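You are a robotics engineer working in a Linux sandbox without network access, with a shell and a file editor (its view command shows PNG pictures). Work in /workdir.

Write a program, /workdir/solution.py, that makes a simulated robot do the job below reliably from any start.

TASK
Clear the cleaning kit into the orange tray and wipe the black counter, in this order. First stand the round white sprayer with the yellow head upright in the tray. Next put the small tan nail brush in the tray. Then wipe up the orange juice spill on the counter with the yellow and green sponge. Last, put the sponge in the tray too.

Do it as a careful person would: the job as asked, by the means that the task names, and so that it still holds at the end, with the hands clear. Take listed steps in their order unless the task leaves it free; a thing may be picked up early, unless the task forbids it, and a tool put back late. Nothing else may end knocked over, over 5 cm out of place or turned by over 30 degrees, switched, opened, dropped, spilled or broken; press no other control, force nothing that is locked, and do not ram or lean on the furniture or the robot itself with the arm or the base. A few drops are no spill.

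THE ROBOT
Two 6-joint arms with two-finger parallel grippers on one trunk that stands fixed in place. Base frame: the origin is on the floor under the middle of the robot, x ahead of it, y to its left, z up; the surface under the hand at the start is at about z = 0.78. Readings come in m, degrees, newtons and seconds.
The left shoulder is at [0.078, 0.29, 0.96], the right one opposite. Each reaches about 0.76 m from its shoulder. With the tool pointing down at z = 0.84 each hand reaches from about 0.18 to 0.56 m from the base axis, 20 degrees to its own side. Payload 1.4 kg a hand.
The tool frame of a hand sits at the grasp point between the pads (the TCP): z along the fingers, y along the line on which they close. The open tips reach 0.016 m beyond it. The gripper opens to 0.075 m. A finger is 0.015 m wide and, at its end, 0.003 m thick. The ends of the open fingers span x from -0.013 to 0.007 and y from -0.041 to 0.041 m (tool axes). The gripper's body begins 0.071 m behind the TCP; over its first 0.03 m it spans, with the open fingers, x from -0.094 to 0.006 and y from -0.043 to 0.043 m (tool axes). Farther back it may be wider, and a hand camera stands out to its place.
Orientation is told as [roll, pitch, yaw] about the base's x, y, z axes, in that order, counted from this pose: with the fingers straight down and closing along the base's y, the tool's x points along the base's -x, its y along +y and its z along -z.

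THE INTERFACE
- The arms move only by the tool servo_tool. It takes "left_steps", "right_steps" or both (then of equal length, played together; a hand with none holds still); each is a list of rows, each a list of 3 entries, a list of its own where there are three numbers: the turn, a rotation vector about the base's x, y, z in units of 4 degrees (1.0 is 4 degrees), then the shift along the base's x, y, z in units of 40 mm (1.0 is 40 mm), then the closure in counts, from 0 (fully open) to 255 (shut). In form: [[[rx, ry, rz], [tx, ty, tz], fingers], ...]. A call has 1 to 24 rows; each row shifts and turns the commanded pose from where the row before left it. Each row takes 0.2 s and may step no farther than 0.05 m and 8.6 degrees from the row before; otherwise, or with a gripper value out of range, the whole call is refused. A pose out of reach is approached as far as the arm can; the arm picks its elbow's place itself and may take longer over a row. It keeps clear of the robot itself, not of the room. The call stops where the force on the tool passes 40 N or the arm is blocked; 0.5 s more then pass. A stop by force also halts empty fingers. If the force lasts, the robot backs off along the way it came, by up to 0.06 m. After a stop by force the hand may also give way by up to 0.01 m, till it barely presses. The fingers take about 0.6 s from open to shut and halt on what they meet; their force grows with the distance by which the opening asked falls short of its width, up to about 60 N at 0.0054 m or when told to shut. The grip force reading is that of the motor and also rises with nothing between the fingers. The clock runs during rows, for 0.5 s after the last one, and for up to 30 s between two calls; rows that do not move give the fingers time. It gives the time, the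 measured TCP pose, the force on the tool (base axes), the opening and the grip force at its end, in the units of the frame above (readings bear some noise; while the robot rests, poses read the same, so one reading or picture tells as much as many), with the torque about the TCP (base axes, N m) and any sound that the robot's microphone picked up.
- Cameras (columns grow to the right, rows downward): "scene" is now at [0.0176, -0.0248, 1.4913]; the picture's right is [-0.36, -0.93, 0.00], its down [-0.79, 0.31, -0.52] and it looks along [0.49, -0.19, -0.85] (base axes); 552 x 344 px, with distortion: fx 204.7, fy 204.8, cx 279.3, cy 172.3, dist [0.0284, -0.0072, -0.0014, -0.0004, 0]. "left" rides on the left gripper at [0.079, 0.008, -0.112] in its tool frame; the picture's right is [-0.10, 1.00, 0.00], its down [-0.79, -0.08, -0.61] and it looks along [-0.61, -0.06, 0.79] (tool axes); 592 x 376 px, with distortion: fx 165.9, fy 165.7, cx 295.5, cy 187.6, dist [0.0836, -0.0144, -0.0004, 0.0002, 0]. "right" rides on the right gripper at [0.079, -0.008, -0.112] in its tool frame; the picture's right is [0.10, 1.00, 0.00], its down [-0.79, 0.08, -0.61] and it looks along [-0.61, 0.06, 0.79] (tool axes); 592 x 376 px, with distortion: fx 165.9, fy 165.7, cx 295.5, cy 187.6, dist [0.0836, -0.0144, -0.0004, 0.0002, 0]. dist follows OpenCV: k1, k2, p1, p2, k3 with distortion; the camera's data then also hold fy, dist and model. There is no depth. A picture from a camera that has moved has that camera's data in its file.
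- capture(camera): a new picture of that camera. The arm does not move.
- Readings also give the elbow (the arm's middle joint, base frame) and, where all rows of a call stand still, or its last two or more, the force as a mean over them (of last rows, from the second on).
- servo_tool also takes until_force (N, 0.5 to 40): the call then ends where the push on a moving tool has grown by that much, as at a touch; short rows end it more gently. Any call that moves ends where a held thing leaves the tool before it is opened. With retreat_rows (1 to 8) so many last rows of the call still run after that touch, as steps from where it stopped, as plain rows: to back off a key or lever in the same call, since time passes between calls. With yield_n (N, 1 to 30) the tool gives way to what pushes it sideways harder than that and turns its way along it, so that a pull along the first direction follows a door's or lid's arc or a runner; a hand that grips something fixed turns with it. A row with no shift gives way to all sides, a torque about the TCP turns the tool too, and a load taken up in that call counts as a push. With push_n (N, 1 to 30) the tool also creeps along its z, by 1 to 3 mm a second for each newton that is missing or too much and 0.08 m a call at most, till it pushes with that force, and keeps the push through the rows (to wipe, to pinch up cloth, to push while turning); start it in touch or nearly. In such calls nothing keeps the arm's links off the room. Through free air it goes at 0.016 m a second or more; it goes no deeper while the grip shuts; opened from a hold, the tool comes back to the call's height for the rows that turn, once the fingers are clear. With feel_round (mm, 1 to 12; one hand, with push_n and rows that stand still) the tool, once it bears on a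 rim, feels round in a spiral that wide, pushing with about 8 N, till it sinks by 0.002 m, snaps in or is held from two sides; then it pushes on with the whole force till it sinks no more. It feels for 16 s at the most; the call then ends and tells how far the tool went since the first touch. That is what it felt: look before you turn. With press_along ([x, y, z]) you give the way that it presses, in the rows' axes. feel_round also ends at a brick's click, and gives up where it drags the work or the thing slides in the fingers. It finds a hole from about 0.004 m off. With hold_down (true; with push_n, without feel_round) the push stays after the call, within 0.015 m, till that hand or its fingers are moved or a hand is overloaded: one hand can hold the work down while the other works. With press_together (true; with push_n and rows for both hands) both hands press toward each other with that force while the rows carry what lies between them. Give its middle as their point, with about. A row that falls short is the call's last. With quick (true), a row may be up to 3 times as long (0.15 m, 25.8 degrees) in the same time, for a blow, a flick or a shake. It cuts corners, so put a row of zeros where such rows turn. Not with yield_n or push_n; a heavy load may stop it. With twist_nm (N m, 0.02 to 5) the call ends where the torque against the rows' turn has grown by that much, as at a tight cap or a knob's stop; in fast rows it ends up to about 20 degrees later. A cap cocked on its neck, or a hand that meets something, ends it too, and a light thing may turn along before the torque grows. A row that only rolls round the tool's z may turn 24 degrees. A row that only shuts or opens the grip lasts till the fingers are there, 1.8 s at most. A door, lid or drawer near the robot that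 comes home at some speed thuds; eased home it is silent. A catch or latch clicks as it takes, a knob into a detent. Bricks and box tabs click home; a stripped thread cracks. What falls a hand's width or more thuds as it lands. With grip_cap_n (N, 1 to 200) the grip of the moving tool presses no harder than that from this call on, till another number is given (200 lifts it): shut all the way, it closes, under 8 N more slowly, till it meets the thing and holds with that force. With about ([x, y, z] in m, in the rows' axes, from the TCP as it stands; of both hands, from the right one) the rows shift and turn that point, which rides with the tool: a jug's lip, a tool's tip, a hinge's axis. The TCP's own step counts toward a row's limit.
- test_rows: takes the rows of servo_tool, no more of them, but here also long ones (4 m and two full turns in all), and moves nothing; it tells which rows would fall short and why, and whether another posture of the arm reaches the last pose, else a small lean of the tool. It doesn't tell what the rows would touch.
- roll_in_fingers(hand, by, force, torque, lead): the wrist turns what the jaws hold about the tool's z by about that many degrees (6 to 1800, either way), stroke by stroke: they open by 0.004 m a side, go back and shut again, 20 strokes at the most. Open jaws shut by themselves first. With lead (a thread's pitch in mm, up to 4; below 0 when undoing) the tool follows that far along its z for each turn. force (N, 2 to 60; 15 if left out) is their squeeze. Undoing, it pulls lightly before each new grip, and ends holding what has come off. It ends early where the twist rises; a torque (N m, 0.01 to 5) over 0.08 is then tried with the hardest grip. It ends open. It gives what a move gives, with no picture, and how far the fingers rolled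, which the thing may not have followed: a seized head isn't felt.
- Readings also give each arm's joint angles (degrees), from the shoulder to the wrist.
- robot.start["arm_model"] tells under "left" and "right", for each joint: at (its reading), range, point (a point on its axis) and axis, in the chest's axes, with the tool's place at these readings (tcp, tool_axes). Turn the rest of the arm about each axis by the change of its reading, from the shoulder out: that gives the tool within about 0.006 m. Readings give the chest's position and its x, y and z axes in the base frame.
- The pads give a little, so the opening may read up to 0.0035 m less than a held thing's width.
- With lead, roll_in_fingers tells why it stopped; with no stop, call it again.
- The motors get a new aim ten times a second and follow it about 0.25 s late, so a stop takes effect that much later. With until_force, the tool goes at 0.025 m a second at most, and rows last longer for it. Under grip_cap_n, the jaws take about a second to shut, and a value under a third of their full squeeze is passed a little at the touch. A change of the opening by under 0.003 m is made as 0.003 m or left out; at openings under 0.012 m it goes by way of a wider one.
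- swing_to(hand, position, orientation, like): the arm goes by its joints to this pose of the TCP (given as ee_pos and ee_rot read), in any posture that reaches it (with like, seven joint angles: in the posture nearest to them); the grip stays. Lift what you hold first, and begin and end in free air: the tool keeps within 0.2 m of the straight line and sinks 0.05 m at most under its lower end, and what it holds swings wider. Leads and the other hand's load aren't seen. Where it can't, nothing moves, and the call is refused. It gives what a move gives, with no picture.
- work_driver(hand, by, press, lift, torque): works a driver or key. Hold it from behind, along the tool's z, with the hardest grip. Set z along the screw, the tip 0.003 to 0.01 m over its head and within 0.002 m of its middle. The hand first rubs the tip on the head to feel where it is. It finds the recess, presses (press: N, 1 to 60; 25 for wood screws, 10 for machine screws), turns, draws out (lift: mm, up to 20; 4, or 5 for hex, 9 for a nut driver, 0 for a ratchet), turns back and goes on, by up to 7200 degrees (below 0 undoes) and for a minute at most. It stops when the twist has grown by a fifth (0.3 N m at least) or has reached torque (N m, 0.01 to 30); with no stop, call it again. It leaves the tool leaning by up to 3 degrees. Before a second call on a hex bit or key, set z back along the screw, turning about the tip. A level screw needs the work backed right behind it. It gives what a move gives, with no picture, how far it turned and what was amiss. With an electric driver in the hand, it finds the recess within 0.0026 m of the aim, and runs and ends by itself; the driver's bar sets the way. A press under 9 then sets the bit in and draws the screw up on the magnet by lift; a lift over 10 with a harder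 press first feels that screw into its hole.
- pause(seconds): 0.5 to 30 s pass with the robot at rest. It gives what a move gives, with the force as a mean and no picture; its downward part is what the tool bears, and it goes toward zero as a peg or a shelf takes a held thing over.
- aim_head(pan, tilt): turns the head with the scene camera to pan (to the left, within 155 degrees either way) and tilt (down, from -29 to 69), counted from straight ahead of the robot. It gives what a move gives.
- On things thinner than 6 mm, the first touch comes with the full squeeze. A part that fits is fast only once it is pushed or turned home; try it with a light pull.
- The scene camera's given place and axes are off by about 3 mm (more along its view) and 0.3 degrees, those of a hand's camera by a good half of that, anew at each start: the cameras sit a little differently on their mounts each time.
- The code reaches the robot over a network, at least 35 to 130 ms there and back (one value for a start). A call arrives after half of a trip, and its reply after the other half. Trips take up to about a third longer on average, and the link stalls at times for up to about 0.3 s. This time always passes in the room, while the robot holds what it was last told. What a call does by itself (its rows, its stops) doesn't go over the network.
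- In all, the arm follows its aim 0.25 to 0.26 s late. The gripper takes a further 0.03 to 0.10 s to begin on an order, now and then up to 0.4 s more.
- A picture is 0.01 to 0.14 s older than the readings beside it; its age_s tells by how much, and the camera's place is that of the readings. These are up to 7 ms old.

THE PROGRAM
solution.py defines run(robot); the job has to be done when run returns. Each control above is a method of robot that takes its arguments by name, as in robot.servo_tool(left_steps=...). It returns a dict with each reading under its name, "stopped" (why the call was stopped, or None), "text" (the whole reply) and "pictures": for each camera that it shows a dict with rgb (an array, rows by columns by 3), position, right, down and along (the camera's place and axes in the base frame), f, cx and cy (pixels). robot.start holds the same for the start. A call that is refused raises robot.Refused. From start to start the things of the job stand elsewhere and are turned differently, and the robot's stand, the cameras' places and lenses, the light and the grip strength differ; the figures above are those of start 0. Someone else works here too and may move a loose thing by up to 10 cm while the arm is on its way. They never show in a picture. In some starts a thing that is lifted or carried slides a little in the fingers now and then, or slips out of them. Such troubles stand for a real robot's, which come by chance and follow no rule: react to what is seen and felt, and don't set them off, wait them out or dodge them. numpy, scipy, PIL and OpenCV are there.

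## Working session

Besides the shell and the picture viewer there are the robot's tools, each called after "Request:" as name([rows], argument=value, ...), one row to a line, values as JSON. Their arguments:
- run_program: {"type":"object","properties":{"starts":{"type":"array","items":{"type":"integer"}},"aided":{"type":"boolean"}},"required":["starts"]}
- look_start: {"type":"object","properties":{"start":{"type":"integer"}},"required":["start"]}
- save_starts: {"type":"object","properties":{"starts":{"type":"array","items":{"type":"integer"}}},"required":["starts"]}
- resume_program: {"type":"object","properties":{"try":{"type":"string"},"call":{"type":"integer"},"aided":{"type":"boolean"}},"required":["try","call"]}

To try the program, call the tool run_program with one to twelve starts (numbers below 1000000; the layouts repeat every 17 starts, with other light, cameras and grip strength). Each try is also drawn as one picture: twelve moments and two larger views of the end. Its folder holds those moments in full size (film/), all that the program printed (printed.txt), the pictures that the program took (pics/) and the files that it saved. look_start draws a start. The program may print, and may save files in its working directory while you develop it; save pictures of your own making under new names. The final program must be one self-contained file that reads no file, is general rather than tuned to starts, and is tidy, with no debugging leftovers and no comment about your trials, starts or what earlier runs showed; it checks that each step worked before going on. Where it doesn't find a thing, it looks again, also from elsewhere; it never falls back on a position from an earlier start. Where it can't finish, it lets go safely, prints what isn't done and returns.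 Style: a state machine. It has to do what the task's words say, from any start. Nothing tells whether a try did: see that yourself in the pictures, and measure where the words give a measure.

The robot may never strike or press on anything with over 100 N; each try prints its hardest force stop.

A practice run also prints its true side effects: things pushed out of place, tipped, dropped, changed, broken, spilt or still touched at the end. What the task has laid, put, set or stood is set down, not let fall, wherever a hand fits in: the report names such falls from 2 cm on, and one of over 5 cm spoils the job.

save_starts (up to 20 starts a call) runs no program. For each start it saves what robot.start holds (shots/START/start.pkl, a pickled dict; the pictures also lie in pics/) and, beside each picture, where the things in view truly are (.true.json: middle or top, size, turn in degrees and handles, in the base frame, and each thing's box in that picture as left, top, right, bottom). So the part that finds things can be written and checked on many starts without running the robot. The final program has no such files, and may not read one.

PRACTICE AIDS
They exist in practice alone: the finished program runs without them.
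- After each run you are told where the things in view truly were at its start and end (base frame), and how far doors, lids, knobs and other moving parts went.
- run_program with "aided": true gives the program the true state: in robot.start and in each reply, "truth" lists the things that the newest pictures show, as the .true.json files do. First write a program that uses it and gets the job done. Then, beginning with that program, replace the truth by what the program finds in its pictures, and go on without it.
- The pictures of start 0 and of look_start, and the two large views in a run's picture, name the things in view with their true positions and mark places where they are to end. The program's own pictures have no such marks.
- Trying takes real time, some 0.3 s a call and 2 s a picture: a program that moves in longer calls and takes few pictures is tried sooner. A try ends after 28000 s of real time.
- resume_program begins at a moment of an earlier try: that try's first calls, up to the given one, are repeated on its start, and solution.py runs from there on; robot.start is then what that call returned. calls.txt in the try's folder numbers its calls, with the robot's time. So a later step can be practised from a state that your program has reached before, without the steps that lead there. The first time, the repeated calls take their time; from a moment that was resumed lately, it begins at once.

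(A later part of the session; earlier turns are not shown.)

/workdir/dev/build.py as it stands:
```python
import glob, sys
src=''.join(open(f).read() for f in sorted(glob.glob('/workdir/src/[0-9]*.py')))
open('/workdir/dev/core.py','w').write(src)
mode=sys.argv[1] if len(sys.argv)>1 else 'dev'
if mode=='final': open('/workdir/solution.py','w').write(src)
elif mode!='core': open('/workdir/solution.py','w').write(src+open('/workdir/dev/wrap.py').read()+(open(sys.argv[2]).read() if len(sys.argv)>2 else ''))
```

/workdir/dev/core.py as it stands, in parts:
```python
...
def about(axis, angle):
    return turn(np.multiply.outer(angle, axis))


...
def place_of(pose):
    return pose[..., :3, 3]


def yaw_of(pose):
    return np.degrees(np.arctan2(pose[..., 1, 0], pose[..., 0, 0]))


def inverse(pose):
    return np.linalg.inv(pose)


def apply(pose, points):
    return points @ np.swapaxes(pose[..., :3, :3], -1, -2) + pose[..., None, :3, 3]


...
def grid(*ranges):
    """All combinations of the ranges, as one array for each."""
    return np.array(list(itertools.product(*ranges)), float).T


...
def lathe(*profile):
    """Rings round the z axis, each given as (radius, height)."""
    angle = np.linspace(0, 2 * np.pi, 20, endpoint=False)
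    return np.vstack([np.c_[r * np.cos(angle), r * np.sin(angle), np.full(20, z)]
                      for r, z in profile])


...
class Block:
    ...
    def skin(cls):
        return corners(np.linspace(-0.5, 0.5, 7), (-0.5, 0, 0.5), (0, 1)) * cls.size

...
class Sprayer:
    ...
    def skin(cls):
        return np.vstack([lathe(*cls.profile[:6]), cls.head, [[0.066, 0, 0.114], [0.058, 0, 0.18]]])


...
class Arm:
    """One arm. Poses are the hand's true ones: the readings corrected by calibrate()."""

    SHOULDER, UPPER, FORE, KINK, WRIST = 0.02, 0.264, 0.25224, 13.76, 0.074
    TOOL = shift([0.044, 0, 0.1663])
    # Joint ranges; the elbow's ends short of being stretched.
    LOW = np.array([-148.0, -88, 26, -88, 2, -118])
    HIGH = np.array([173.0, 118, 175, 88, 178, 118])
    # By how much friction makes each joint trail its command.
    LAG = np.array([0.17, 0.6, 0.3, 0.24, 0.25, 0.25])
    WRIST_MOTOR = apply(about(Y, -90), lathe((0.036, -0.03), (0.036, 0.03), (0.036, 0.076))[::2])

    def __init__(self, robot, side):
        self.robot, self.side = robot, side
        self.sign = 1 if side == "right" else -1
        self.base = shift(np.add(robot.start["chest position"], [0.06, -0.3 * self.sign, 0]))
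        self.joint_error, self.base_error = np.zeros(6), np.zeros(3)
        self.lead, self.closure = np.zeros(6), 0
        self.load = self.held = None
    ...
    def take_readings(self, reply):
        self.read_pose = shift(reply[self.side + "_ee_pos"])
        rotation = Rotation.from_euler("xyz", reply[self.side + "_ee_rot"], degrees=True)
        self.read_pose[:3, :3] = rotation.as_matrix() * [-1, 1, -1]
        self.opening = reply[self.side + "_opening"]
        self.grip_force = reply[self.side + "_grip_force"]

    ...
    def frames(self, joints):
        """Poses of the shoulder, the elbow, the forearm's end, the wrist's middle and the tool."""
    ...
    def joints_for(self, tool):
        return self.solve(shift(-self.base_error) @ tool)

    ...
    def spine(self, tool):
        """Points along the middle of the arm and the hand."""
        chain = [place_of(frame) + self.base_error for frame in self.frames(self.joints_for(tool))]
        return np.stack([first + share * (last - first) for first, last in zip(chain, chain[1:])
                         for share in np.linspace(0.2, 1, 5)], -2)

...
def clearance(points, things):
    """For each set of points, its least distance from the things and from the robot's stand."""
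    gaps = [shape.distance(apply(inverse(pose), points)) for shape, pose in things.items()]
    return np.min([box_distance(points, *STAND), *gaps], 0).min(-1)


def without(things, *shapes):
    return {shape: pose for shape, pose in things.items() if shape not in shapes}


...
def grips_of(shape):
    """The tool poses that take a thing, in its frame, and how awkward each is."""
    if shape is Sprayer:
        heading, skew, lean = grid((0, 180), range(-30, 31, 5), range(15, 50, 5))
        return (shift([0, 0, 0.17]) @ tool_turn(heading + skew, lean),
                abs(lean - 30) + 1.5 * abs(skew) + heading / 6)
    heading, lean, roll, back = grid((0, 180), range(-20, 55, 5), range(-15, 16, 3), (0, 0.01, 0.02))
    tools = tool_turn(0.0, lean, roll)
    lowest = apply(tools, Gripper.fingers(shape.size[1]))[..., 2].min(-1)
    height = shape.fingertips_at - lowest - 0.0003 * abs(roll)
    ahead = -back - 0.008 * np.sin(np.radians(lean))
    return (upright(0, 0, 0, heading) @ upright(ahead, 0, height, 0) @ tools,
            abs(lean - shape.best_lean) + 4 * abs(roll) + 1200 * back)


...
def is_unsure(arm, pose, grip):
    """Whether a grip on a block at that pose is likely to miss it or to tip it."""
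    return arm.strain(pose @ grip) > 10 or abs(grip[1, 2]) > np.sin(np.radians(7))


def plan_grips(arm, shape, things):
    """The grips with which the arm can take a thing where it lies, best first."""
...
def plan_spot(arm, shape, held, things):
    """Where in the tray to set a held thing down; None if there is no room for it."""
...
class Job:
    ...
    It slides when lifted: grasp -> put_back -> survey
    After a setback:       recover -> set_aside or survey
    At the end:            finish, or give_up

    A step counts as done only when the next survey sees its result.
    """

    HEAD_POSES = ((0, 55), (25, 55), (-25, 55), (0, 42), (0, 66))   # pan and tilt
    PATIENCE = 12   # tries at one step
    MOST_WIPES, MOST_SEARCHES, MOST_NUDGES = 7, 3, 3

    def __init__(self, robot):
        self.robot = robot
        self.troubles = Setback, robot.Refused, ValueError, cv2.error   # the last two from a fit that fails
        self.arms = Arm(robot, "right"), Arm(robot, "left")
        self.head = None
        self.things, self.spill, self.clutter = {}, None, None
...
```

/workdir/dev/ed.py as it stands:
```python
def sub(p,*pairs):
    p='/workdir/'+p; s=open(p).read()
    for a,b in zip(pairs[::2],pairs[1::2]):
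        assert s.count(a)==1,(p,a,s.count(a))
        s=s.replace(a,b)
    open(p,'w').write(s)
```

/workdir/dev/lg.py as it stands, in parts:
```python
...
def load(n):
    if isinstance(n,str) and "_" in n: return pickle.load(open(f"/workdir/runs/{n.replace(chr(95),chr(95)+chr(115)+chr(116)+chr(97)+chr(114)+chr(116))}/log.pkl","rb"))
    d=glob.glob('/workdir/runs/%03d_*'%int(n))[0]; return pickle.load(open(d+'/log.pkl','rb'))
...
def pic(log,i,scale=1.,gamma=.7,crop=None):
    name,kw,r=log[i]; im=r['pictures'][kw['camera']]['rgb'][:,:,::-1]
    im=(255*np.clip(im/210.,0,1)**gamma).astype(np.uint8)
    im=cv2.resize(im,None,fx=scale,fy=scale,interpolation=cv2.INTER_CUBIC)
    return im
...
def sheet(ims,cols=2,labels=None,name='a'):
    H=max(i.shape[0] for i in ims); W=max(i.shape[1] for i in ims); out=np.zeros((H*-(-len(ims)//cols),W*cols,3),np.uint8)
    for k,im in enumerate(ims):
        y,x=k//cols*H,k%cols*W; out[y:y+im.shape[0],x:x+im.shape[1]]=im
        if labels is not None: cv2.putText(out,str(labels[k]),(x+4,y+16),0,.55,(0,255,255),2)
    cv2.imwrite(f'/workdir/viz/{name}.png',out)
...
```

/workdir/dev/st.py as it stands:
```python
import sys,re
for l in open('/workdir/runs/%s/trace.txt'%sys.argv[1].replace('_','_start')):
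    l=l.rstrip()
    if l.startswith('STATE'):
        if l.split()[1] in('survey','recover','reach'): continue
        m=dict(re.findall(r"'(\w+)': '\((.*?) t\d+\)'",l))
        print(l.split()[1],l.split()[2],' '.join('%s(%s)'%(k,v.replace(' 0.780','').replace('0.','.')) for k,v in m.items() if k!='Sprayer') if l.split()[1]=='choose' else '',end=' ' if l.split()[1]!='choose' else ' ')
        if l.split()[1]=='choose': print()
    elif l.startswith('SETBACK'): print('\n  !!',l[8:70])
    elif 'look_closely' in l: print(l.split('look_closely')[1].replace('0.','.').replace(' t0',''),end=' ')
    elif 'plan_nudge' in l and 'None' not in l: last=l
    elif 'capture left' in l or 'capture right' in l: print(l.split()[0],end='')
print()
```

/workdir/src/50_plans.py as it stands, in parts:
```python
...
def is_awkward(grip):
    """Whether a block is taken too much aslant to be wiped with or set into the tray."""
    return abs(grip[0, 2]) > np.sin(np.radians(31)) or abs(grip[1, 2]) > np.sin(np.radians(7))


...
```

```bash
cd /workdir; python3 dev/st.py 044_5 | cut -c1-200 | tail -70; for s in 6 16 3; do echo == $s; grep -n -B22 "SETBACK" runs/044_start$s/trace.txt | cut -c1-220; done
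```

```text
choose None Tray(.419 -.074 y83) Brush(.333 .156 y38) Sponge(.624 .192 y134) 
calibrate Sprayer  #5#7#9#14 Sprayer(.420 -.319 .779 y90) grasp Sprayer  #16 Sprayer(.419 -.318 .779 y90) #18 Sprayer(.420 -.319 .779 y90) #24#27stow Sprayer  #29#32#34choose Sprayer Tray(.419 -.074 y
calibrate Brush  #41#43#45#49 Brush(.331 .154 .778 y37) grasp Brush  #52 Brush(.331 .154 .777 y37) #58#61#64#66choose Brush Tray(.419 -.074 y82) Brush(.429 .091 y173) Sponge(.624 .192 y134) 
nudge Brush  #80 Brush(.425 .092 .777 y173) choose Brush Tray(.419 -.074 y82) Brush(.449 .087 y174) Sponge(.624 .192 y134) 
nudge Brush  #91 Brush(.445 .088 .780 y170) choose Brush Tray(.419 -.074 y82) Brush(.466 .083 y174) Sponge(.623 .192 y135) 
nudge Brush  #102 Brush(.462 .084 .778 y172) choose Brush Tray(.419 -.074 y82) Brush(.482 .078 y173) Sponge(.623 .192 y135) 
nudge Brush  #113 Brush(.478 .079 .777 y171) choose Brush Tray(.419 -.074 y82) Brush(.511 .077 y164) Sponge(.624 .191 y134) 
nudge Brush  #125 Brush(.507 .077 .775 y163) choose Brush Tray(.419 -.075 y82) Brush(.467 .074 y163) Sponge(.624 .192 y135) 
nudge Brush  #137 Brush(.464 .075 .777 y161) choose Brush Tray(.419 -.074 y82) Brush(.423 .083 y166) Sponge(.624 .192 y134) 
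nudge Brush  #149 Brush(.419 .084 .776 y165) choose Brush Tray(.419 -.074 y82) Brush(.439 .076 y166) Sponge(.624 .192 y134) 
nudge Brush  #160 Brush(.435 .076 .775 y164) choose Brush Tray(.419 -.074 y82) Brush(.471 .072 y155) Sponge(.624 .192 y135) 
nudge Brush  #171 Brush(.464 .072 .780 y154) choose Brush Tray(.419 -.074 y82) Brush(.424 .082 y152) Sponge(.624 .192 y135) 
nudge Brush  #184 Brush(.420 .082 .776 y151) choose Brush Tray(.419 -.074 y82) Brush(.375 .087 y150) Sponge(.624 .192 y135) 
nudge Brush  #196 Brush(.373 .085 .777 y150) choose Brush Tray(.419 -.074 y82) Brush(.403 .096 y126) Sponge(.623 .192 y135) 
give_up Brush  
== 6
223-  #135 t215.5 servo l x1  [0.4537, 0.241, 0.8271] [1.6, 6.8, 41.6] [0.0, 0.0, 1.6] 0.0619 0.1   err -0.6 -0.8 0.5
224-  #136 t216.2 servo l x1  [0.4522, 0.2398, 0.8203] [1.2, 6.9, 40.7] [1.4, -1.1, 1.6] 0.0619 0.0   err 0.7 -0.7 -0.5
225-  #137 t217.0 servo l x1  [0.4517, 0.241, 0.8125] [1.7, 7.0, 41.6] [-0.8, 0.5, 0.8] 0.0619 0.0   err -0.4 0.5 -0.6
226-  #138 t217.8 servo l x1  [0.4512, 0.239, 0.8035] [1.2, 6.9, 40.8] [-0.4, 0.3, 2.2] 0.0619 0.0   err 0.5 -0.7 0.6
227-  #139 capture left
228-  #140 t219.8 servo l x6  [0.4513, 0.2385, 0.8033] [1.1, 6.9, 40.8] [3.2, 0.4, 1.9] 0.0353 53.0  
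229-  #141 t221.3 servo l x5  [0.447, 0.2523, 0.8248] [1.6, 7.4, 41.0] [-0.4, -0.7, -3.9] 0.0353 53.2  
230-  #142 capture left
231-STATE stow Brush {'Tray': '(0.386 0.059 0.780 y97 t0)', 'Sprayer': '(0.434 -0.001 0.784 y32 t0)', 'Sponge': '(0.577 0.255 0.780 y103 t0)', 'Brush': '(0.448 0.249 0.780 y42 t0)'} juice 494 cpu 24.2
232-    plan_spot (0.345 0.105 0.784 y-98 t0)
233-  #143 t229.1 servo l x24  [0.3496, 0.0982, 0.9231] [-3.1, 4.9, -99.3] [-0.3, -0.9, 0.7] 0.0353 53.3  
234-  #144 t230.1 servo l x2  [0.3477, 0.0987, 0.8954] [-3.3, 5.1, -99.3] [0.2, -0.4, 0.4] 0.0353 53.5  
235-  #145 capture left
236-  #146 capture scene
237-    find_tray (0.386 0.059 0.780 y97 t0)
238-  #147 t232.4 servo l x8  [0.3525, 0.1005, 0.8402] [-1.7, 5.8, -99.0] [-1.8, 1.1, 1.5] 0.0353 53.0   err -0.8 3.1 -3.2
239-  #148 capture left
240-  #149 t233.7 servo l x3  [0.3586, 0.092, 0.8334] [0.5, 4.0, -99.0] [-0.4, 0.1, 4.6] 0.0353 53.1  ['the left forearm leant on something, up to 5 N'] err -7.7 10.4 -10.6
241-  #150 capture left
242-  #151 t234.7 servo l x2  [0.3589, 0.0916, 0.8322] [0.6, 3.9, -99.1] [-2.4, 1.4, 6.3] 0.0353 53.5  ['the left forearm leant on something, up to 10 N'] err -8.2 10.7 -9.4
243-  #152 t235.7 servo l x2  [0.3613, 0.0925, 0.8319] [0.9, 4.3, -99.1] [-2.1, 0.7, 10.0] 0.0353 53.1  ['the left forearm leant on something, up to 13 N'] err -7.0 13.0 -9.0
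244-  #153 t236.6 servo l x2  [0.3626, 0.0899, 0.8295] [1.1, 3.7, -98.9] [-1.6, 1.4, 12.3] 0.0353 52.9  ['the left forearm leant on something, up to 17 N'] err -9.5 14.7 -6.9
245:SETBACK the left hand does not get where it should
== 16
== 3
```

```bash
cd /workdir; grep -c "leant on" runs/0[234]*/trace.txt | grep -v ":0"; grep -h "leant on" runs/0[34]*/trace.txt | cut -c1-200 | head -50; sed -n '245,290p' runs/044_start6/trace.txt | cut -c1-200
```

```text
runs/024_start3003/trace.txt:6
runs/044_start6/trace.txt:5
  #149 t233.7 servo l x3  [0.3586, 0.092, 0.8334] [0.5, 4.0, -99.0] [-0.4, 0.1, 4.6] 0.0353 53.1  ['the left forearm leant on something, up to 5 N'] err -7.7 10.4 -10.6
  #151 t234.7 servo l x2  [0.3589, 0.0916, 0.8322] [0.6, 3.9, -99.1] [-2.4, 1.4, 6.3] 0.0353 53.5  ['the left forearm leant on something, up to 10 N'] err -8.2 10.7 -9.4
  #152 t235.7 servo l x2  [0.3613, 0.0925, 0.8319] [0.9, 4.3, -99.1] [-2.1, 0.7, 10.0] 0.0353 53.1  ['the left forearm leant on something, up to 13 N'] err -7.0 13.0 -9.0
  #153 t236.6 servo l x2  [0.3626, 0.0899, 0.8295] [1.1, 3.7, -98.9] [-1.6, 1.4, 12.3] 0.0353 52.9  ['the left forearm leant on something, up to 17 N'] err -9.5 14.7 -6.9
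  #154 t242.4 servo l x24  [0.3644, 0.3891, 0.8728] [-14.0, 16.2, 17.9] [-4.9, -3.1, -0.7] 0.0353 53.3  ['the left forearm leant on something, up to 17 N']
SETBACK the left hand does not get where it should
STATE recover Brush {'Tray': '(0.386 0.059 0.780 y97 t0)', 'Sprayer': '(0.434 -0.001 0.784 y32 t0)', 'Sponge': '(0.577 0.255 0.780 y103 t0)', 'Brush': '(0.448 0.249 0.780 y42 t0)'} juice 494 cpu 26.7
STATE set_aside Brush {'Tray': '(0.386 0.059 0.780 y97 t0)', 'Sprayer': '(0.434 -0.001 0.784 y32 t0)', 'Sponge': '(0.577 0.255 0.780 y103 t0)', 'Brush': '(0.448 0.249 0.780 y42 t0)'} juice 494 cpu 26.
    plan_counter_spot (0.408 0.369 0.780 y27 t0)
  #154 t242.4 servo l x24  [0.3644, 0.3891, 0.8728] [-14.0, 16.2, 17.9] [-4.9, -3.1, -0.7] 0.0353 53.3  ['the left forearm leant on something, up to 17 N']
  #155 t244.0 servo l x5  [0.3651, 0.4021, 0.8125] [-13.8, 16.0, 23.8] [1.3, 1.5, 4.5] 0.0353 53.3  
  #156 t245.7 servo l x6  [0.4111, 0.3561, 0.8093] [0.1, 7.8, 26.0] [-4.6, -0.6, 0.0] 0.0353 53.0   err 0.8 -0.6 6.4
  #157 t246.6 servo l x1  [0.4114, 0.358, 0.8149] [0.2, 7.5, 26.2] [7.2, 0.9, -4.2] 0.0353 52.8   err 0.2 1.0 0.7
  #158 t247.7 servo l x3  [0.4146, 0.3568, 0.8062] [-0.3, 6.9, 25.8] [-0.2, -0.2, 0.7] 0.0353 53.2   err -1.9 -1.6 -1.9
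  #159 t249.3 servo l x4  [0.4145, 0.3567, 0.8062] [-0.3, 7.0, 25.8] [-1.3, -0.3, 1.4] 0.0483 0.0  
  #160 t251.1 servo l x6  [0.4179, 0.3601, 0.8751] [-0.3, 7.4, 25.9] [1.0, 0.2, -1.5] 0.0483 0.0   err 1.0 0.9 1.0
STATE survey Brush {'Tray': '(0.386 0.059 0.780 y97 t0)', 'Sprayer': '(0.434 -0.001 0.784 y32 t0)', 'Sponge': '(0.577 0.255 0.780 y103 t0)', 'Brush': '(0.408 0.369 0.780 y27 t0)'} juice 494 cpu 27.2
  #161 t253.6 servo l x10  [0.2587, 0.4459, 1.0337] [0.2, -10.3, 39.0] [2.7, 0.4, 1.9] 0.0483 0.0  
  #162 capture scene
    find_tray (0.386 0.059 0.780 y97 t0)
STATE choose Brush {'Tray': '(0.386 0.059 0.780 y97 t0)', 'Sprayer': '(0.437 -0.003 0.784 y29 t0)', 'Brush': '(0.415 0.364 0.780 y26 t0)', 'Sponge': '(0.577 0.255 0.780 y103 t0)'} juice 833 cpu 27.9
    plan_grips []
    plan_grips lean 20 roll 0 yaw 180
STATE reach Brush {'Tray': '(0.386 0.059 0.780 y97 t0)', 'Sprayer': '(0.437 -0.003 0.784 y29 t0)', 'Brush': '(0.415 0.364 0.780 y26 t0)', 'Sponge': '(0.577 0.255 0.780 y103 t0)'} juice 833 cpu 27.9
  #163 t255.4 servo l x1  [0.257, 0.4454, 1.0336] [0.2, -10.3, 39.2] [1.9, 1.3, 1.9] 0.0623 0.1  
    plan_grips lean 20 roll 0 yaw 180
  #164 t258.0 servo l x10  [0.3942, 0.3439, 0.871] [0.8, -17.3, 24.2] [1.6, 0.6, 1.7] 0.0623 0.1  
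  #165 capture left
    look_closely Brush(0.408 0.369 0.779 y26 t0)
STATE grasp Brush {'Tray': '(0.386 0.059 0.780 y97 t0)', 'Sprayer': '(0.437 -0.003 0.784 y29 t0)', 'Sponge': '(0.577 0.255 0.780 y103 t0)', 'Brush': '(0.408 0.369 0.780 y26 t0)'} juice 833 cpu 28.3
  #166 t259.5 servo l x3  [0.3977, 0.3504, 0.8447] [0.3, -17.6, 24.2] [2.3, -0.3, 2.0] 0.0623 0.0   err -1.0 -0.6 -2.6
  #167 capture left
    look_closely Brush(0.407 0.370 0.778 y26 t0)
  #168 t260.5 servo l x1  [0.3975, 0.3548, 0.8343] [0.9, -17.8, 24.5] [0.5, -0.2, 2.3] 0.0623 0.0   err 0.8 2.3 -0.2
  #169 t261.3 servo l x1  [0.3984, 0.352, 0.833] [0.7, -17.2, 24.5] [-4.5, 0.0, 0.3] 0.0623 0.0   err 1.7 -0.7 1.0
  #170 t262.1 servo l x1  [0.4037, 0.3553, 0.8292] [0.6, -18.3, 24.6] [0.3, 0.2, 1.8] 0.0623 0.1   err -2.9 0.1 -1.4
  #171 t262.8 servo l x1  [0.4022, 0.3547, 0.8172] [0.7, -17.0, 24.5] [-2.3, -0.6, 1.5] 0.0623 0.0   err 2.8 0.2 1.7
  #172 t263.6 servo l x1  [0.4065, 0.3562, 0.8125] [0.9, -17.8, 24.4] [-1.1, -0.2, 0.8] 0.0623 0.0   err 0.1 -0.3 -0.4
  #173 t264.3 servo l x1  [0.4103, 0.3562, 0.8049] [0.8, -17.8, 24.4] [-0.6, -0.5, 0.9] 0.0623 0.1   err -0.5 -1.9 0.1
  #174 capture left
  #175 t266.4 servo l x6  [0.4117, 0.3571, 0.8051] [0.4, -17.8, 24.6] [-4.1, -0.8, 0.6] 0.0353 52.7  
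  #176 t267.7 servo l x4  [0.4111, 0.3579, 0.8296] [0.4, -17.6, 24.2] [-0.4, -0.2, -3.0] 0.0353 52.9  
  #177 capture left
STATE stow Brush {'Tray': '(0.386 0.059 0.780 y97 t0)', 'Sprayer': '(0.437 -0.003 0.784 y29 t0)', 'Sponge': '(0.577 0.255 0.780 y103 t0)', 'Brush': '(0.407 0.370 0.780 y26 t0)'} juice 833 cpu 28.7
    plan_spot (0.341 0.058 0.784 y-83 t0)
  #178 t275.7 servo l x24  [0.3638, 0.0928, 0.901] [-2.2, -17.4, -69.8] [-0.6, 0.8, -1.2] 0.0353 52.9  
  #179 t277.3 servo l x5  [0.3449, 0.0561, 0.8925] [-2.0, -19.0, -83.1] [0.0, -0.4, 1.2] 0.0353 53.2  
  #180 capture left
  #181 capture scene
    find_tray (0.386 0.059 0.780 y97 t0)
  #182 t279.5 servo l x7  [0.342, 0.0578, 0.8362] [-2.1, -18.5, -83.8] [1.0, 0.1, 1.0] 0.0353 52.8   err 1.9 -2.1 -0.3
```

```bash
cd /workdir/dev; python3 - <<'E'
from lg import *
log=load('044_6')
for i in (147,149,153):
    r=log[i][2]; print(i,r['left_joint angles'],r['left_elbow'],r['left_ee_pos'],r['left_ee_rot'])
sheet([pic(log,146,1.6),pic(log,150,1.5)],2,[146,150])
class R: start=log[0][2]
arm=Arm(R,'left'); 
snap=[s for e in log[:145] for n,s in e[1].get('states',[])][-1]
arm.joint_error=snap['arms']['left']['joint_error']; arm.base_error=snap['arms']['left']['base_error']
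for i in (144,147,149,153):
    arm.take_readings(log[i][2]); fr=arm.frames(arm.joints_for(arm.pose))
    print(i,[np.round(place_of(f)+arm.base_error,3) for f in fr])
    print('  skin clearance',{k:round(float(clearance(arm.skin(arm.pose,.036),{getattr(sys.modules['core'],k):v})),3) for k,v in snap['things'].items()}, 'spine',clearance(arm.spine(arm.pose),{Sprayer:snap['things']['Sprayer']}))
print(snap['things']['Sprayer'])
E
```

```text
147 [42.1, 33.3, 0.0, 95.3, 56.0, 94.0, -56.7] [0.182, 0.1901, 1.1812] [0.3525, 0.1005, 0.8402] [-1.7, 5.8, -99.0]
149 [42.3, 33.5, 0.0, 96.2, 52.2, 93.6, -56.7] [0.1821, 0.1888, 1.1801] [0.3586, 0.092, 0.8334] [0.5, 4.0, -99.0]
153 [42.2, 34.1, 0.0, 96.0, 51.0, 93.8, -56.7] [0.185, 0.1871, 1.1792] [0.3626, 0.0899, 0.8295] [1.1, 3.7, -98.9]
144 [array([0.061, 0.293, 0.957]), array([0.159, 0.206, 1.187]), array([0.342, 0.043, 1.128]), array([0.339, 0.046, 1.054]), array([0.343, 0.101, 0.891])]
  skin clearance {'Tray': 0.037, 'Sprayer': 0.03, 'Sponge': 0.147, 'Brush': 0.129} spine 0.09702484590716139
147 [array([0.061, 0.293, 0.957]), array([0.17 , 0.197, 1.178]), array([0.341, 0.045, 1.072]), array([0.339, 0.046, 0.998]), array([0.348, 0.103, 0.836])]
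  skin clearance {'Tray': 0.023, 'Sprayer': 0.014, 'Sponge': 0.127, 'Brush': 0.11} spine 0.08392402606885595
149 [array([0.061, 0.293, 0.957]), array([0.17 , 0.196, 1.178]), array([0.339, 0.044, 1.067]), array([0.339, 0.044, 0.993]), array([0.354, 0.095, 0.83 ])]
  skin clearance {'Tray': 0.023, 'Sprayer': 0.011, 'Sponge': 0.13, 'Brush': 0.115} spine 0.07461202934640734
153 [array([0.061, 0.293, 0.957]), array([0.172, 0.194, 1.176]), array([0.341, 0.044, 1.064]), array([0.342, 0.043, 0.99 ]), array([0.358, 0.093, 0.826])]
  skin clearance {'Tray': 0.024, 'Sprayer': 0.008, 'Sponge': 0.134, 'Brush': 0.115} spine 0.07050328310270929
[[ 0.8463 -0.5327  0.      0.434 ]
 [ 0.5327  0.8463  0.     -0.0012]
 [ 0.      0.      1.      0.784 ]
 [ 0.      0.      0.      1.    ]]
```

View /workdir/viz/a.png

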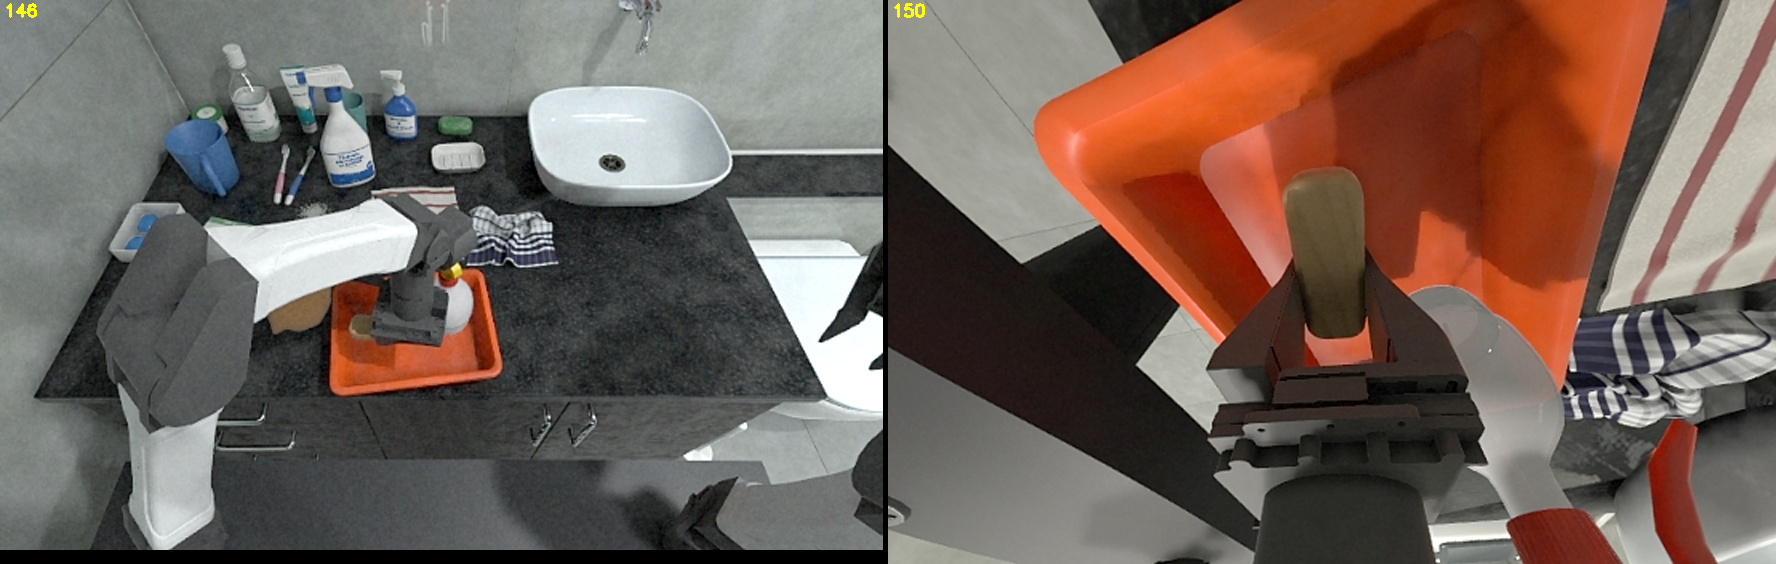

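```bash
cd /workdir/dev; cat > t85.py <<'E'
from lg import *
import core,os
from multiprocessing import Pool
def one(d):
    log=pickle.load(open(d+'/log.pkl','rb')); out=[]
    class R: start=log[0][2]
    for e in log:
        for n,s in e[1].get('states',[]):
            if n!='stow' or s['shape']=='Sprayer': continue
            arm=Arm(R,s['side']); vars(arm).update(s['arms'][s['side']]); shape=getattr(core,s['shape']); arm.load=shape
            T={getattr(core,k):v for k,v in s['things'].items()}; row=[os.path.basename(d),s['shape']]
            for r,l in ((.036,.076),(.04,.092)):
                Arm.WRIST_MOTOR=apply(about(Y,-90),lathe((r,-.03),(r,.03),(r,l))[::2])
                spot=plan_spot(arm,shape,arm.held,T)
                if spot is None: row+=[None]; continue
                pts=arm.skin(spot@inverse(arm.held),shape.width)
                row+=[np.round([clearance(apply(spot,shape.skin()),without(T,shape)),clearance(pts[:-30],without(T,shape)),clearance(pts[-30:],without(T,shape))],3)]
            out.append(row)
    return out
if __name__=='__main__':
    ds=[d for p in sys.argv[1:] for d in sorted(glob.glob('/workdir/runs/%s_*'%p))]
    for r in sum(Pool(2).map(one,ds),[]):
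        if r[3] is None or r[2][2]<.04: print(*r)
E
time python3 t85.py 037 039 044
```

```text
037_start86010 Brush [0.013 0.009 0.034] [0.016 0.012 0.021]
037_start86010 Sponge [0.013 0.016 0.023] [0.016 0.018 0.015]
037_start86011 Brush [0.016 0.012 0.024] [0.016 0.012 0.019]
037_start86012 Brush [0.011 0.009 0.038] [0.011 0.009 0.04 ]
037_start86014 Brush [0.018 0.013 0.031] [0.018 0.013 0.023]
037_start86015 Brush [0.011 0.012 0.029] [0.011 0.012 0.025]
037_start86016 Brush [0.016 0.012 0.038] [0.018 0.012 0.02 ]
037_start86017 Brush [0.011 0.012 0.034] [0.011 0.012 0.034]
037_start86018 Brush [0.016 0.012 0.028] [0.016 0.012 0.025]
037_start86019 Brush [0.018 0.013 0.034] [0.018 0.013 0.018]
037_start86027 Brush [0.013 0.01  0.032] [0.013 0.01  0.016]
037_start86027 Sponge [0.016 0.017 0.029] [0.016 0.017 0.018]
037_start86044 Sponge [0.011 0.017 0.031] [0.011 0.017 0.022]
039_start97001 Brush [0.018 0.013 0.03 ] [0.018 0.013 0.014]
039_start97002 Brush [0.018 0.012 0.034] [0.018 0.012 0.019]
039_start97004 Brush [0.013 0.009 0.017] [0.013 0.01  0.014]
039_start97005 Brush [0.011 0.012 0.028] [0.011 0.012 0.022]
039_start97006 Brush [0.016 0.012 0.038] [0.016 0.012 0.038]
039_start97007 Brush [0.016 0.014 0.039] [0.018 0.014 0.023]
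039_start97008 Brush [0.016 0.012 0.033] [0.018 0.012 0.016]
039_start97010 Brush [0.011 0.012 0.025] [0.011 0.012 0.018]
039_start97011 Brush [0.011 0.012 0.039] [0.011 0.012 0.041]
044_start10 Sponge [0.016 0.02  0.033] [0.016 0.02  0.024]
044_start16 Brush [0.018 0.012 0.039] [0.023 0.017 0.035]
044_start16 Sponge [0.014 0.017 0.037] [0.014 0.017 0.028]
044_start3 Brush [0.011 0.011 0.024] [0.011 0.011 0.009]
044_start3 Sponge [0.009 0.012 0.028] [0.009 0.012 0.023]
044_start6 Brush [0.013 0.01  0.013] [0.016 0.017 0.069]
044_start6 Brush [0.018 0.013 0.025] [0.018 0.013 0.016]
044_start8 Brush [0.013 0.009 0.022] [0.011 0.011 0.012]
044_start8 Sponge [0.009 0.021 0.024] [0.009 0.021 0.026]
real	1m47.318s
user	2m40.286s
sys	0m23.043s
```

```bash
cd /workdir; python3 - <<'E'
import sys; sys.path.insert(0,'dev')
from ed import sub
sub('src/40_arm.py','lathe((0.036, -0.03), (0.036, 0.03), (0.036, 0.076))','lathe((0.04, -0.03), (0.04, 0.03), (0.04, 0.092))')
sub('src/60_job.py','PATIENCE = 12','PATIENCE = 16')
sub('src/50_plans.py','''    heading, lean, roll, back = grid((0, 180), range(-20, 55, 5), range(-15, 16, 3), (0, 0.01, 0.02))
''','''    heading, lean, roll, back = grid((0, 180), range(-20, 55, 5), range(-15, 16, 3), (0, 0.01, 0.02, -0.025))
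''','1200 * back','1200 * abs(back)')
E
python3 dev/build.py core; python3 dev/st.py 044_13 | cut -c1-200 | tail -22 | head -12;python3 dev/st.py 044_10 | cut -c1-200 | tail -32 | head -22; python3 dev/st.py 044_11 | cut -c1-200 | tail -32 | head -22;  cd dev; cat > t86.py <<'E'
from lg import *
import core
for run in sys.argv[1:]:
    log=load(run)
    class R: start=log[0][2]
    for i,e in enumerate(log):
        for n,s in e[1].get('states',[]):
            if n!='reach' or s['shape']=='Sprayer': continue
            arm=Arm(R,s['side']); vars(arm).update(s['arms'][s['side']]); shape=getattr(core,s['shape'])
            T={getattr(core,k):v for k,v in s['things'].items()}
            g=plan_grips(arm,shape,T)
            print(run,i,s['shape'],np.round(place_of(T[shape])[:2],3),round(yaw_of(T[shape])),len(g),g and "lean %.0f roll %.0f x %.3f" % (*np.degrees(np.arcsin(g[0][:2, 2])),g[0][0,3]),g and is_unsure(arm,T[shape],g[0]))
E
python3 t86.py 044_13 044_5 044_10 044_11
```

```text
  !! the nail brush is out of reach
choose Brush Tray(.477 .025 y90) Brush(.599 .165 y179) Sponge(.624 .282 y3) 

  !! the nail brush is out of reach
choose Brush Tray(.477 .025 y90) Brush(.598 .165 y179) Sponge(.624 .282 y3) 

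  !! the nail brush is out of reach
choose Brush Tray(.477 .025 y90) Brush(.598 .165 y179) Sponge(.624 .282 y3) 

  !! the nail brush is out of reach
choose Brush Tray(.477 .025 y90) Brush(.598 .165 y179) Sponge(.624 .282 y2) 
choose None Tray(.472 -.025 y90) Brush(.368 .180 y107) Sponge(.710 .199 y12) 
calibrate Sprayer  #5#7#9#14 Sprayer(.462 -.264 .779 y88) grasp Sprayer  #16 Sprayer(.462 -.264 .779 y91) #18 Sprayer(.462 -.263 .780 y91) #24#27stow Sprayer  #29#32#34choose Sprayer Tray(.472 -.025 y
calibrate Brush  #41#43#45#49 Brush(.365 .181 .777 y106) grasp Brush  #51 Brush(.365 .179 .776 y106) #58#61#64#66choose Brush Tray(.472 -.026 y90) Brush(.518 .139 y3) Sponge(.710 .199 y12) 
nudge Brush  #80 Brush(.512 .140 .778 y2) choose Brush Tray(.472 -.025 y90) Brush(.554 .131 y6) Sponge(.710 .199 y11) 
nudge Brush  #91 Brush(.549 .130 .780 y4) choose Brush Tray(.472 -.025 y90) Brush(.588 .132 y6) Sponge(.711 .199 y12) 
nudge Brush  #102 Brush(.587 .131 .777 y5) 
  !! the fingers cannot get behind the nail brush
choose Brush Tray(.472 -.025 y90) Brush(.588 .133 y6) Sponge(.711 .199 y12) 
nudge Brush  #109 Brush(.584 .134 .777 y5) 
  !! the fingers cannot get behind the nail brush
choose Brush Tray(.472 -.025 y90) Brush(.587 .133 y5) Sponge(.711 .199 y12) 
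nudge Brush  #116 BrushOnSide(.594 .129 .780 y7) 
  !! the fingers cannot get behind the nail brush
choose BrushOnSide Tray(.472 -.025 y90) Brush(.588 .133 y6) Sponge(.711 .199 y12) 
nudge Brush  #123 Brush(.587 .132 .776 y5) 
  !! the fingers cannot get behind the nail brush
choose Brush Tray(.472 -.025 y90) Brush(.588 .133 y6) Sponge(.712 .199 y12) 
nudge Brush  #130 Brush(.584 .135 .777 y6) 
  !! the fingers cannot get behind the nail brush
choose Brush Tray(.472 -.025 y90) Brush(.588 .132 y6) Sponge(.711 .199 y12) 
nudge Brush  #137 BrushOnSide(.589 .130 .780 y5) choose BrushOnSide Tray(.470 -.025 y91) Brush(.573 .164 y3) Sponge(.712 .199 y12) 
#149 Brush(.568 .161 .777 y2) grasp Brush  #151 Brush(.568 .161 .776 y2) #157#160stow Brush  #163#166#168choose Brush Tray(.470 -.025 y91) Brush(.425 -.002 .784 y90) Sponge(.710 .199 y12) 
choose None Tray(.421 -.039 y90) Brush(.330 .236 y10) Sponge(.562 .164 y1) 
calibrate Sprayer  #7#9#11#16 Sprayer(.411 -.280 .779 y89) grasp Sprayer  #18 Sprayer(.409 -.279 .780 y90) #20 Sprayer(.410 -.277 .778 y89) #26#29stow Sprayer  #31#34#36choose Sprayer Tray(.421 -.039 
calibrate Brush  #43#45#47#51 Brush(.329 .244 .776 y11) grasp Brush  #53 Brush(.328 .243 .775 y11) #59#62#65#67choose Brush Tray(.421 -.038 y90) Brush(.425 .124 y2) Sponge(.561 .163 y1) 
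nudge Brush  #82 Brush(.424 .126 .776 y1) choose Brush Tray(.421 -.039 y90) Brush(.460 .131 y171) Sponge(.566 .165 y1) 
nudge Brush  #94 Brush(.459 .134 .775 y172) choose Brush Tray(.421 -.039 y90) Brush(.490 .127 y163) Sponge(.573 .166 y15) 
nudge Brush  #105 Brush(.490 .133 .777 y164) choose Brush Tray(.421 -.039 y90) Brush(.521 .144 y133) Sponge(.597 .178 y36) 

  !! the nail brush is out of reach
choose Brush Tray(.421 -.039 y90) Brush(.521 .144 y134) Sponge(.597 .178 y36) 

  !! the nail brush is out of reach
choose Brush Tray(.421 -.039 y90) Brush(.521 .144 y133) Sponge(.597 .178 y35) 

  !! the nail brush is out of reach
choose Brush Tray(.421 -.039 y90) Brush(.521 .144 y134) Sponge(.598 .179 y37) 
#123 Brush(.521 .144 .780 y134) grasp Brush  #125 Brush(.523 .143 .777 y133) #131#134stow Brush  #136#139#141choose Brush Tray(.421 -.039 y90) Brush(.467 -.002 .784 y91) Sponge(.562 .173 y50) 
#149 Sponge(.558 .173 .785 y50) grasp Sponge  #153 Sponge(.559 .176 .784 y51) #159#162wipe Sponge  #166#170#173inspect Sponge  #179#181#186choose Sponge Tray(.421 -.039 y90) Brush(.467 -.002 .784 y91)
nudge Sponge  #198 Sponge(.417 .134 .784 y4) choose Sponge Tray(.421 -.039 y90) Brush(.467 -.002 .784 y91) Sponge(.385 .134 y29) 
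nudge Sponge  #209 Sponge(.381 .140 .783 y29) choose Sponge Tray(.421 -.039 y90) Brush(.467 -.002 .784 y91) Sponge(.427 .138 y24) 
nudge Sponge  #224 Sponge(.423 .141 .783 y24) choose Sponge Tray(.421 -.039 y90) Brush(.467 -.002 .784 y91) Sponge(.466 .150 y38) 
#236 Sponge(.464 .154 .783 y38) grasp Sponge  #238 Sponge(.464 .156 .781 y38) #244#247stow Sponge  #249#252#254#259choose Sponge Tray(.421 -.039 y90) Brush(.471 -.002 .784 y94) Sponge(.400 -.020 .784 
finish Sponge  
044_13 47 Brush [0.387 0.234] 27 580 lean 20 roll 0 x -0.003 False
044_13 78 Brush [0.504 0.183] 3 0 [] []
044_13 117 Brush [0.553 0.17 ] -178 27 lean -20 roll 8 x 0.013 True
044_13 130 Brush [0.598 0.165] 179 13 lean -30 roll 0 x -0.021 False
044_13 132 Brush [0.598 0.165] -1 13 lean 30 roll 0 x 0.021 False
044_13 134 Brush [0.598 0.165] -1 13 lean 30 roll 0 x 0.021 False
044_13 136 Brush [0.599 0.165] 179 13 lean -30 roll 0 x -0.021 False
044_13 138 Brush [0.598 0.165] 179 13 lean -30 roll 0 x -0.021 False
044_13 140 Brush [0.598 0.165] 179 13 lean -30 roll 0 x -0.021 False
044_13 142 Brush [0.598 0.165] 179 13 lean -30 roll 0 x -0.021 False
044_13 144 Brush [0.598 0.165] 179 13 lean -30 roll 0 x -0.021 False
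044_13 146 Brush [0.598 0.165] 179 13 lean -30 roll 0 x -0.021 False
044_5 46 Brush [0.333 0.156] 38 851 lean 20 roll 0 x -0.003 False
044_5 77 Brush [0.429 0.091] 173 0 [] []
044_5 88 Brush [0.449 0.087] 174 0 [] []
044_5 99 Brush [0.466 0.083] 174 0 [] []
044_5 110 Brush [0.482 0.078] 173 0 [] []
044_5 122 Brush [0.511 0.077] 164 0 [] []
044_5 134 Brush [0.467 0.074] 163 0 [] []
044_5 146 Brush [0.423 0.083] 166 0 [] []
044_5 157 Brush [0.439 0.076] 166 0 [] []
044_5 168 Brush [0.471 0.072] 155 0 [] []
044_5 181 Brush [0.424 0.082] 152 0 [] []
044_5 193 Brush [0.375 0.087] 150 0 [] []
044_10 46 Brush [0.368 0.18 ] 107 546 lean -20 roll 0 x 0.003 False
044_10 77 Brush [0.518 0.139] 3 0 [] []
044_10 88 Brush [0.554 0.131] 6 0 [] []
044_10 99 Brush [0.588 0.132] 6 14 lean 30 roll 0 x 0.021 False
044_10 106 Brush [0.588 0.133] 6 14 lean 30 roll 0 x 0.021 False
044_10 113 Brush [0.587 0.133] 5 14 lean 30 roll 0 x 0.021 False
044_10 120 Brush [0.588 0.133] 6 14 lean 30 roll 0 x 0.021 False
044_10 127 Brush [0.588 0.133] 6 14 lean 30 roll 0 x 0.021 False
044_10 134 Brush [0.588 0.132] 6 14 lean 30 roll 0 x 0.021 False
044_10 146 Brush [0.573 0.164] 3 110 lean 20 roll -3 x -0.003 False
044_10 173 Sponge [0.71  0.199] 12 75 lean 45 roll 0 x -0.016 False
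044_10 201 Sponge [0.556 0.336] -3 399 lean 20 roll 0 x -0.003 False
044_10 249 Sponge [0.469 0.154] 8 0 [] []
044_10 260 Sponge [0.514 0.156] 17 9 lean 15 roll -12 x 0.023 True
044_10 271 Sponge [0.552 0.163] 13 28 lean 20 roll -3 x 0.022 False
044_10 300 Sponge [0.593 0.317] 24 336 lean 20 roll 0 x -0.003 False
044_11 48 Brush [0.33  0.237] 11 474 lean 20 roll 0 x -0.003 False
044_11 79 Brush [0.425 0.124] 2 0 [] []
044_11 91 Brush [0.46  0.131] 171 0 [] []
044_11 102 Brush [0.49  0.127] 163 0 [] []
044_11 114 Brush [0.521 0.144] 133 0 [] []
044_11 116 Brush [0.521 0.144] 134 0 [] []
044_11 118 Brush [0.521 0.144] 133 0 [] []
044_11 120 Brush [0.521 0.144] 134 1 lean -50 roll -2 x 0.026 False
044_11 146 Sponge [0.562 0.173] 50 225 lean 30 roll 0 x -0.004 False
044_11 195 Sponge [0.419 0.13 ] 7 0 [] []
044_11 206 Sponge [0.385 0.134] 29 18 lean -10 roll -6 x 0.026 False
044_11 221 Sponge [0.427 0.138] 24 11 lean -5 roll -9 x 0.026 True
044_11 233 Sponge [0.466 0.15 ] 38 107 lean 10 roll 0 x 0.024 False
```

```bash
cd /workdir; python3 - <<'E'
import sys; sys.path.insert(0,'dev')
from ed import sub
sub('src/50_plans.py','''    """Whether a block is taken too much aslant to be wiped with or set into the tray."""
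    return abs(grip[0, 2]) > np.sin(np.radians(31)) or abs(grip[1, 2]) > np.sin(np.radians(7))
''','''    """Whether a block is taken too much aslant or by its end to be wiped with or set into the tray."""
    lean, roll = np.degrees(np.arcsin(np.abs(grip[:2, 2])))
    return lean > 31 or roll > 7 or abs(grip[0, 3]) > 0.018
''')
E
python3 dev/build.py dev
```

```text
(no output)
```

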